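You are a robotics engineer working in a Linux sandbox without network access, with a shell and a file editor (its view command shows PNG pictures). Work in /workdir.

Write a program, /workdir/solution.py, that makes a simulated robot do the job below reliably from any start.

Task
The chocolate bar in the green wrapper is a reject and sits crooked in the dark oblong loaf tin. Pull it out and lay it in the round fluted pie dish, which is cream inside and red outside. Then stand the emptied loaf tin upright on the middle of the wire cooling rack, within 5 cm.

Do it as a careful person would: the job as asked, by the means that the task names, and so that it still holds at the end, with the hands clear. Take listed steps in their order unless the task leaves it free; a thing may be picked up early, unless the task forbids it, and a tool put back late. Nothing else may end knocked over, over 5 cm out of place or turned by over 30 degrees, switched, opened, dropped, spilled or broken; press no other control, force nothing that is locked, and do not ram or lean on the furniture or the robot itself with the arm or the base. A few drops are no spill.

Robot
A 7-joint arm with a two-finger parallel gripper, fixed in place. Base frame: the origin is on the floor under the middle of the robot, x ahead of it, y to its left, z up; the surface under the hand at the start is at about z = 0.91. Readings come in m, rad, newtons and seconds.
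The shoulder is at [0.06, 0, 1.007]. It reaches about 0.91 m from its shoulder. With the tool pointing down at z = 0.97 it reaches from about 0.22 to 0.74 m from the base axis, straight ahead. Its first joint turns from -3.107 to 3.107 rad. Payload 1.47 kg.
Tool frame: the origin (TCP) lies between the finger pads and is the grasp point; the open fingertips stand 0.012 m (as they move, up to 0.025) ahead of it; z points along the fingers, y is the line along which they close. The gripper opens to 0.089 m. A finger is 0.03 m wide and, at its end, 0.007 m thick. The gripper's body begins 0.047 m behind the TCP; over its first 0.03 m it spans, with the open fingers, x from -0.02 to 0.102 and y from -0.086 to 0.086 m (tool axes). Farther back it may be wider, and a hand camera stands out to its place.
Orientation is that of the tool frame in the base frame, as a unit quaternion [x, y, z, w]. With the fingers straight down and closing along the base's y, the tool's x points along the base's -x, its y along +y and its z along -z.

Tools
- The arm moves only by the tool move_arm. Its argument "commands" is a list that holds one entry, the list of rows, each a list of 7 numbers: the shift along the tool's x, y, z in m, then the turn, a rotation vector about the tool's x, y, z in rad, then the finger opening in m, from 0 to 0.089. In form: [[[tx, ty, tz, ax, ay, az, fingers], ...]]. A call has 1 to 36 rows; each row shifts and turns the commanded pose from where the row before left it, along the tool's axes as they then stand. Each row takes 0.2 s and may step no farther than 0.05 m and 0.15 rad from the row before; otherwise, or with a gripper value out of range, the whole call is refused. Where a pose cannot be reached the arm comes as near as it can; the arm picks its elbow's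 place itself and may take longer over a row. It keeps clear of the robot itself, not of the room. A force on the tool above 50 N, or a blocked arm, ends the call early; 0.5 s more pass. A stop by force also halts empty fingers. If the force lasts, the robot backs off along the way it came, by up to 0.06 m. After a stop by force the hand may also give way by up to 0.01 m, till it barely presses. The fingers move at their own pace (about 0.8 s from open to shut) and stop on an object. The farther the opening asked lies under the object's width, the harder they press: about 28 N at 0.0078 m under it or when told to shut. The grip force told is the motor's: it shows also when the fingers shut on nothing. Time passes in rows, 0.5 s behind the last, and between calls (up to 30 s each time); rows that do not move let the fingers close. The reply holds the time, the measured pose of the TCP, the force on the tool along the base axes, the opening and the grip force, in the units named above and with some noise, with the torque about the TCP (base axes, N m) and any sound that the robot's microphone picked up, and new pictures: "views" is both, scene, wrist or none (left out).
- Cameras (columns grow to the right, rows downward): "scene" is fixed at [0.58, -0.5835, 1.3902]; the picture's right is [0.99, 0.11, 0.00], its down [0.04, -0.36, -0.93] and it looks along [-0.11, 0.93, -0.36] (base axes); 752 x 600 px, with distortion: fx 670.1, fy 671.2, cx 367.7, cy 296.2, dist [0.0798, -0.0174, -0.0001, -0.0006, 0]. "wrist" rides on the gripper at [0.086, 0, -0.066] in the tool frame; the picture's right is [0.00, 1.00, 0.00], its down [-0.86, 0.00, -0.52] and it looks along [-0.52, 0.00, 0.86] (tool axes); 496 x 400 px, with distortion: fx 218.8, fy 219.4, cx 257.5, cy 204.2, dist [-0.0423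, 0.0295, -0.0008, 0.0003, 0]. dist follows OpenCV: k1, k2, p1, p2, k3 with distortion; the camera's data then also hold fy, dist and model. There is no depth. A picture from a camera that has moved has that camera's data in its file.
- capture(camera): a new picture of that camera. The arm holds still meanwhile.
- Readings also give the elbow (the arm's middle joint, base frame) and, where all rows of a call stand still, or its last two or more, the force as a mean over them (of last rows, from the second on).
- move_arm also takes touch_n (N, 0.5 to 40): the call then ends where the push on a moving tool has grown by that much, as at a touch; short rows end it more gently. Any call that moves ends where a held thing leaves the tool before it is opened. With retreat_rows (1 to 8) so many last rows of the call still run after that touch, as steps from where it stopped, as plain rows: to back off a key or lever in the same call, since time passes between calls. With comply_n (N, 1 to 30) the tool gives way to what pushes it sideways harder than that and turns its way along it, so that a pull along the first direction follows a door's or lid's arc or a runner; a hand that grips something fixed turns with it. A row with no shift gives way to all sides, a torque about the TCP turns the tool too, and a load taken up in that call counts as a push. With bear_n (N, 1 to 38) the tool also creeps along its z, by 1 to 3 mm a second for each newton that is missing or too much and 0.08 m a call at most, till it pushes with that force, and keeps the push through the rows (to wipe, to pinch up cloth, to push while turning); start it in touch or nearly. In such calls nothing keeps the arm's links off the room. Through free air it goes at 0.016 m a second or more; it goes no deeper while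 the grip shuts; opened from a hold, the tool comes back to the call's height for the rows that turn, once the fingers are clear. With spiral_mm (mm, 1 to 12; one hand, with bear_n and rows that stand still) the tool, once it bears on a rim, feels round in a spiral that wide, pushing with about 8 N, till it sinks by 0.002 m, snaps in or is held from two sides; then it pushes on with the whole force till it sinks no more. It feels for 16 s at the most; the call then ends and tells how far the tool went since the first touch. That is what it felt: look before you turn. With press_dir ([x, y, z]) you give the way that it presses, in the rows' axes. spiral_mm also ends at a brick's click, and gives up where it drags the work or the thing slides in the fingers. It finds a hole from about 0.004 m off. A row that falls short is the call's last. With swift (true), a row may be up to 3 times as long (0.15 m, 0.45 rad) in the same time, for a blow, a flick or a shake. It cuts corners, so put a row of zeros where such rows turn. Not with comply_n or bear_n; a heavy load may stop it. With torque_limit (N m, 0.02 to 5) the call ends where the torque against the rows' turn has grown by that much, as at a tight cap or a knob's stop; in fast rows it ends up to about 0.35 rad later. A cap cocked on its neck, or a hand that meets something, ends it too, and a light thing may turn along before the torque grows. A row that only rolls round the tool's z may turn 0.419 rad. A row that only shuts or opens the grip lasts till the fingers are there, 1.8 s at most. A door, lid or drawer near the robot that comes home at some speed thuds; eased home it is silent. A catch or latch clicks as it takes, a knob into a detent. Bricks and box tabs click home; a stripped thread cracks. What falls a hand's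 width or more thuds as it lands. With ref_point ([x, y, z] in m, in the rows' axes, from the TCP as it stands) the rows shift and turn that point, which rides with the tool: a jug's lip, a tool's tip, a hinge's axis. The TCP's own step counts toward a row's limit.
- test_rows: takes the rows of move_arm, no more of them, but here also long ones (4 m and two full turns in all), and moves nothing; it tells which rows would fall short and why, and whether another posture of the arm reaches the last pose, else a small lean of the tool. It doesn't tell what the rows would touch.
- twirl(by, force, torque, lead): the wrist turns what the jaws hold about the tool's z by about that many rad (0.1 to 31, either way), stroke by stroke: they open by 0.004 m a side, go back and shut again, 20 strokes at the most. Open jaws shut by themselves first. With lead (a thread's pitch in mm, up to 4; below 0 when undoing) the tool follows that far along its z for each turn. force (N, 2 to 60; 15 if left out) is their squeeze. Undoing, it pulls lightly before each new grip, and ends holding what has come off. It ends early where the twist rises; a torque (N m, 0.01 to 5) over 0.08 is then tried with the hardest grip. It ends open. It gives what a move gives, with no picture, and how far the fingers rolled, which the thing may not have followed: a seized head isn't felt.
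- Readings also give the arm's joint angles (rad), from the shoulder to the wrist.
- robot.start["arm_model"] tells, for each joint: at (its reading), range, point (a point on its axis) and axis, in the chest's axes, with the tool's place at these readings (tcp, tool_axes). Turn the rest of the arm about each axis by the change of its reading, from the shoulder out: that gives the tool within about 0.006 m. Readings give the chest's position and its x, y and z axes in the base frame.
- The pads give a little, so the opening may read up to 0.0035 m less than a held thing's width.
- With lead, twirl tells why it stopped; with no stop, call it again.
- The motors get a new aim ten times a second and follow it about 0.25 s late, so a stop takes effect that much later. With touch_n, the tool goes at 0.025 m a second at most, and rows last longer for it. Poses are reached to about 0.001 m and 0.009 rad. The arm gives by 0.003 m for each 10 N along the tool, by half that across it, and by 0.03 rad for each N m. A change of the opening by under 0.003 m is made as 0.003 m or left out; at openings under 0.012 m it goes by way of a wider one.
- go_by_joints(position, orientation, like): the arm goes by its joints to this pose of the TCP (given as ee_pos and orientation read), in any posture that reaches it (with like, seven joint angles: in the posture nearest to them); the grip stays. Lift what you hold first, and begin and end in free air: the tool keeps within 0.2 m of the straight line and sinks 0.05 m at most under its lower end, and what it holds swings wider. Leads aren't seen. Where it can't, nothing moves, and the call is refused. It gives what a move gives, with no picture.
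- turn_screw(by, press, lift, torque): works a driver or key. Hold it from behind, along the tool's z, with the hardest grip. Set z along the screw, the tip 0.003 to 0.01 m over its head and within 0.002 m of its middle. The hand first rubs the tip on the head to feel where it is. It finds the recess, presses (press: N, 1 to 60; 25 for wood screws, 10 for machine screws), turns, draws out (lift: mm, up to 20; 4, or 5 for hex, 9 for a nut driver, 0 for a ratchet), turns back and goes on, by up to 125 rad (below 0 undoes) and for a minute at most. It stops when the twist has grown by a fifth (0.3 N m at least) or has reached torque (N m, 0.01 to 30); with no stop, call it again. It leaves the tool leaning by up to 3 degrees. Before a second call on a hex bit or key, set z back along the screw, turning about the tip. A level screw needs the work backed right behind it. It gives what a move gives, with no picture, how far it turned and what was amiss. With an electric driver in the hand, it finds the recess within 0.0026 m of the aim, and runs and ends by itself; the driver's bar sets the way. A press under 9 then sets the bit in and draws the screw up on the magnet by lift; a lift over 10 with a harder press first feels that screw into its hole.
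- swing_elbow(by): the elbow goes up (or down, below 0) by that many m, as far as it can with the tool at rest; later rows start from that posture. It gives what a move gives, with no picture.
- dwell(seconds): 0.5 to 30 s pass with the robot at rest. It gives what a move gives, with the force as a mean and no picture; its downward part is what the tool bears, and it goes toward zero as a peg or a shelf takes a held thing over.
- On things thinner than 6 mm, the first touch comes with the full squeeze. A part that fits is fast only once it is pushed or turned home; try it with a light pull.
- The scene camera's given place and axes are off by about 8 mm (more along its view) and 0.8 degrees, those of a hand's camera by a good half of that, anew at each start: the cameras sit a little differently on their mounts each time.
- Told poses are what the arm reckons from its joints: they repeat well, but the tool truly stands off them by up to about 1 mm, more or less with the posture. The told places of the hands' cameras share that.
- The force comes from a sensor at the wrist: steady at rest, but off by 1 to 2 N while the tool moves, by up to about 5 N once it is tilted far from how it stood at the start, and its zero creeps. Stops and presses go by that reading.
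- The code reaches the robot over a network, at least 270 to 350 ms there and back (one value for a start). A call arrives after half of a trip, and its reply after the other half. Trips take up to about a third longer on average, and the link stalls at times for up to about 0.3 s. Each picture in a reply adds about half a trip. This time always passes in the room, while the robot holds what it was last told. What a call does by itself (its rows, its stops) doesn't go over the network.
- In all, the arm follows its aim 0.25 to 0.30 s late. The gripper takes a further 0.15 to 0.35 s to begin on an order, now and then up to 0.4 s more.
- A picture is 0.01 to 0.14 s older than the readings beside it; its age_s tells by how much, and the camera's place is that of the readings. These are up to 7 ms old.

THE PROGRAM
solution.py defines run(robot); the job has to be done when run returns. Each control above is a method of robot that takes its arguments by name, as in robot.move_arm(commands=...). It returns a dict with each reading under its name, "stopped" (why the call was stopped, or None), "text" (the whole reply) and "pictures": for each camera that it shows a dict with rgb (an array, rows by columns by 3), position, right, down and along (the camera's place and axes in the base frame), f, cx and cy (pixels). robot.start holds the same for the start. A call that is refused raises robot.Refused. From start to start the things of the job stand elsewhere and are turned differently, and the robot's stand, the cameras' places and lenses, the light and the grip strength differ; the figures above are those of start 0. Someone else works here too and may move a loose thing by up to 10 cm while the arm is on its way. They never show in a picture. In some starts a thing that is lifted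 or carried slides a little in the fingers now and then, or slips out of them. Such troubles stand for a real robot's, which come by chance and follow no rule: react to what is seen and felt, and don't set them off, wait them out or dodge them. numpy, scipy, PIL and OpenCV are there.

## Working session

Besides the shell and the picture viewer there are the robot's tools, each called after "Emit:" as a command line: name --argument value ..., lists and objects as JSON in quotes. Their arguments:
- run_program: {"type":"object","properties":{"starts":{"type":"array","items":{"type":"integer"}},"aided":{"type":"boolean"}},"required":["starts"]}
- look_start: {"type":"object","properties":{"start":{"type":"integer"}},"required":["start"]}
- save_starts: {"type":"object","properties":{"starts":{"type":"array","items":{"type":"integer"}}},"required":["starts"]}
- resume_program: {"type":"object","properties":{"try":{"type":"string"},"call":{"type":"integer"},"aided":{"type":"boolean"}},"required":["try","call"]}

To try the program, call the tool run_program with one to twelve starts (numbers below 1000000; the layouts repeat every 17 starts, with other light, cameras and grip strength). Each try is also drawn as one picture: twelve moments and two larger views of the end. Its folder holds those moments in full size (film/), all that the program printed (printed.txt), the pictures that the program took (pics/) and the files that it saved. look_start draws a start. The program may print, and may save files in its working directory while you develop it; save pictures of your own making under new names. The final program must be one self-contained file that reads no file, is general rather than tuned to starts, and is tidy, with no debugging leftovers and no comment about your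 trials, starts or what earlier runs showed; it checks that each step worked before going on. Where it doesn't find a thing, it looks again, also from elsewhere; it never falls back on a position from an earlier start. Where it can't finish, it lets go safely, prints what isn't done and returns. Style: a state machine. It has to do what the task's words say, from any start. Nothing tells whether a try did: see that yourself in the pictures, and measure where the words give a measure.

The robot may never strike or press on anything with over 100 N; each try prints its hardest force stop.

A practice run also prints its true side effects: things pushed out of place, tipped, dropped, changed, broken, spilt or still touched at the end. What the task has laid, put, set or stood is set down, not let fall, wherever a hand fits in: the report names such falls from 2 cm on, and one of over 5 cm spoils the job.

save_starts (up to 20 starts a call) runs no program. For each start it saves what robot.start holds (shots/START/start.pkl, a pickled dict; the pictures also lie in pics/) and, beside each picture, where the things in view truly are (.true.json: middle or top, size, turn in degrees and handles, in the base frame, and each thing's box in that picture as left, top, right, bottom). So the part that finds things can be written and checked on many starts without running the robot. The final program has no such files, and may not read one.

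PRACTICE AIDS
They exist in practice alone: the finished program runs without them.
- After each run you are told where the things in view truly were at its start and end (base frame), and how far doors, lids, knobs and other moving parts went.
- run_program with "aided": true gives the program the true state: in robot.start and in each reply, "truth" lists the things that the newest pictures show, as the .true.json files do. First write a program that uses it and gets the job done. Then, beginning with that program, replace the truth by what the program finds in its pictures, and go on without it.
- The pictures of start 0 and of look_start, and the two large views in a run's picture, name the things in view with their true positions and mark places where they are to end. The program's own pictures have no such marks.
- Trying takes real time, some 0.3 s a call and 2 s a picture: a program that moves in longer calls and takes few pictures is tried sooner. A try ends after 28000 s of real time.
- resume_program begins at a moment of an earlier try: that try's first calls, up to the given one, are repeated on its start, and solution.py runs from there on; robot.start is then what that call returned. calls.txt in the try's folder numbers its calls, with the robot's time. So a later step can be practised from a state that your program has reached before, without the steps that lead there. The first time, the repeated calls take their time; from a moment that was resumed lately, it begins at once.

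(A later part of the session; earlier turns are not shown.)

View /tmp/ends.png

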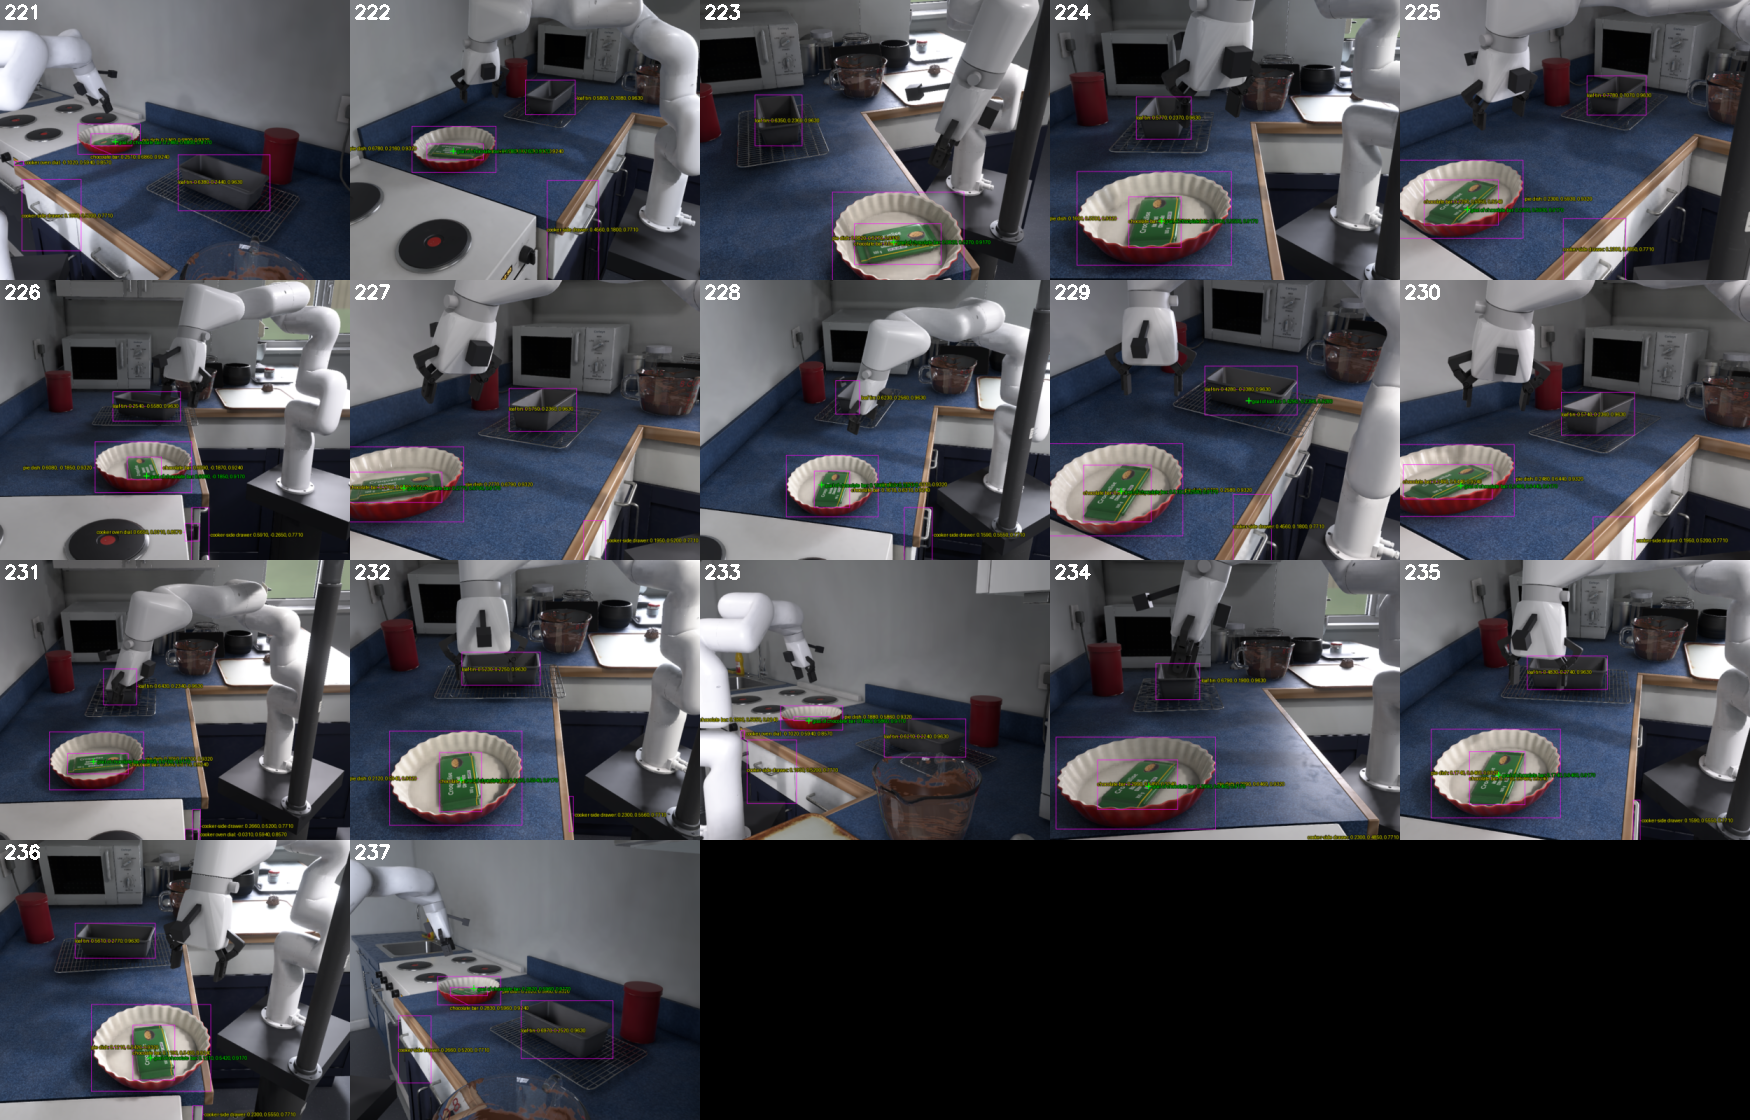

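View /workdir/runs/024_start236/film.png

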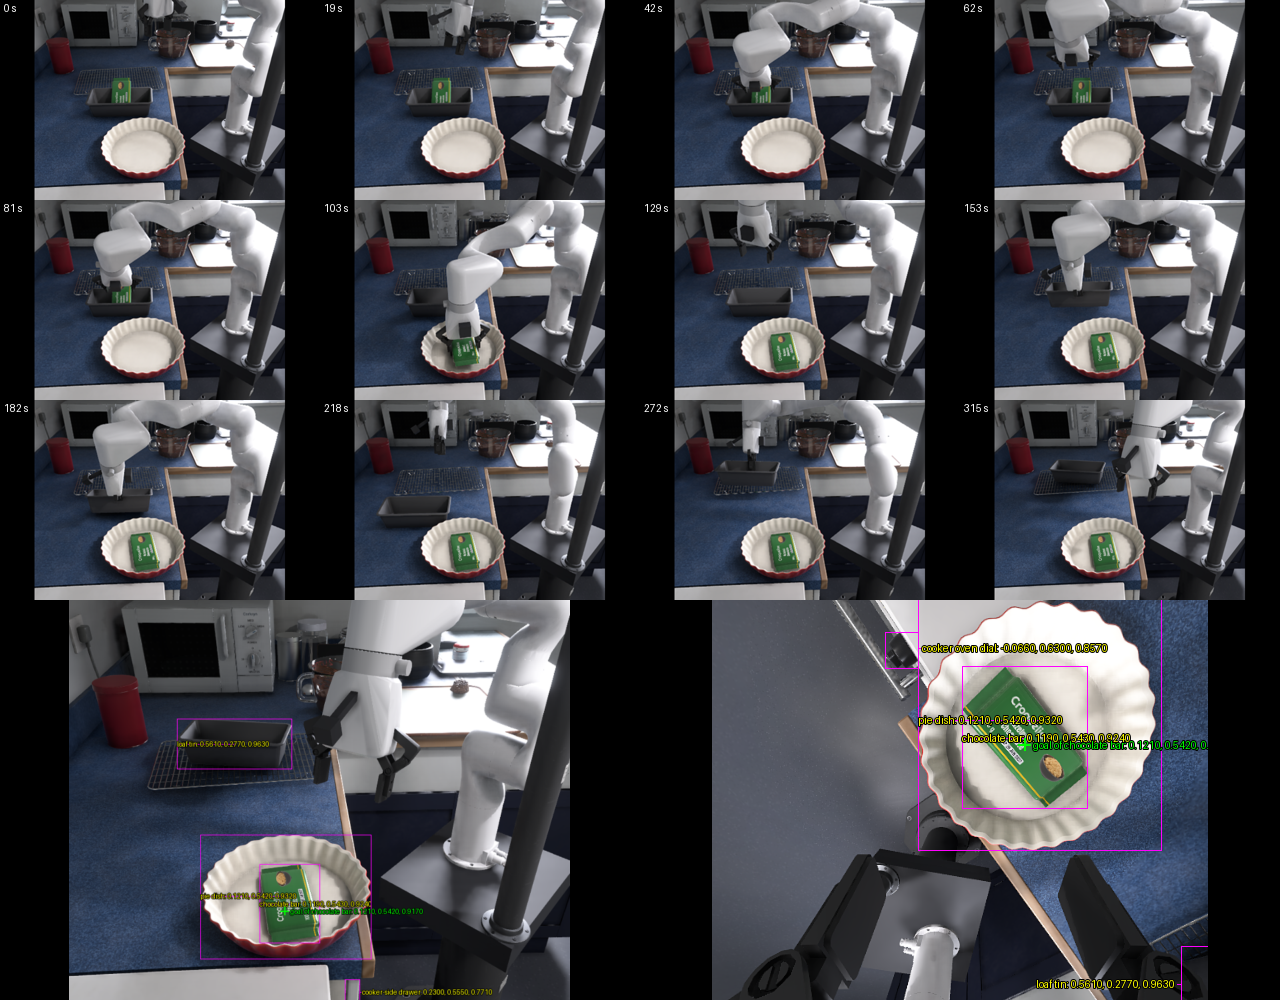

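View /workdir/runs/023_start227/film.png

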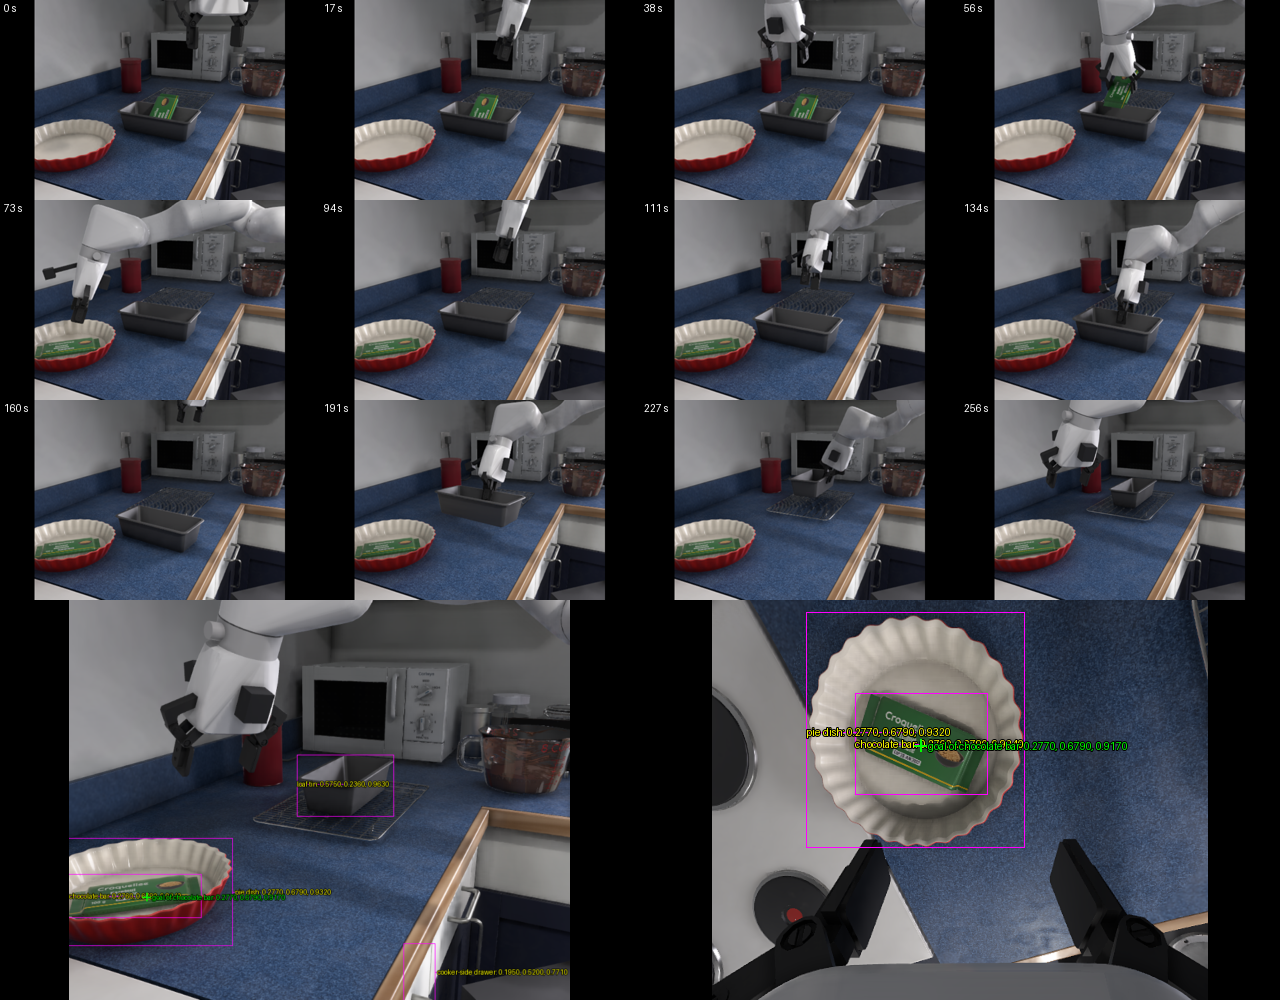

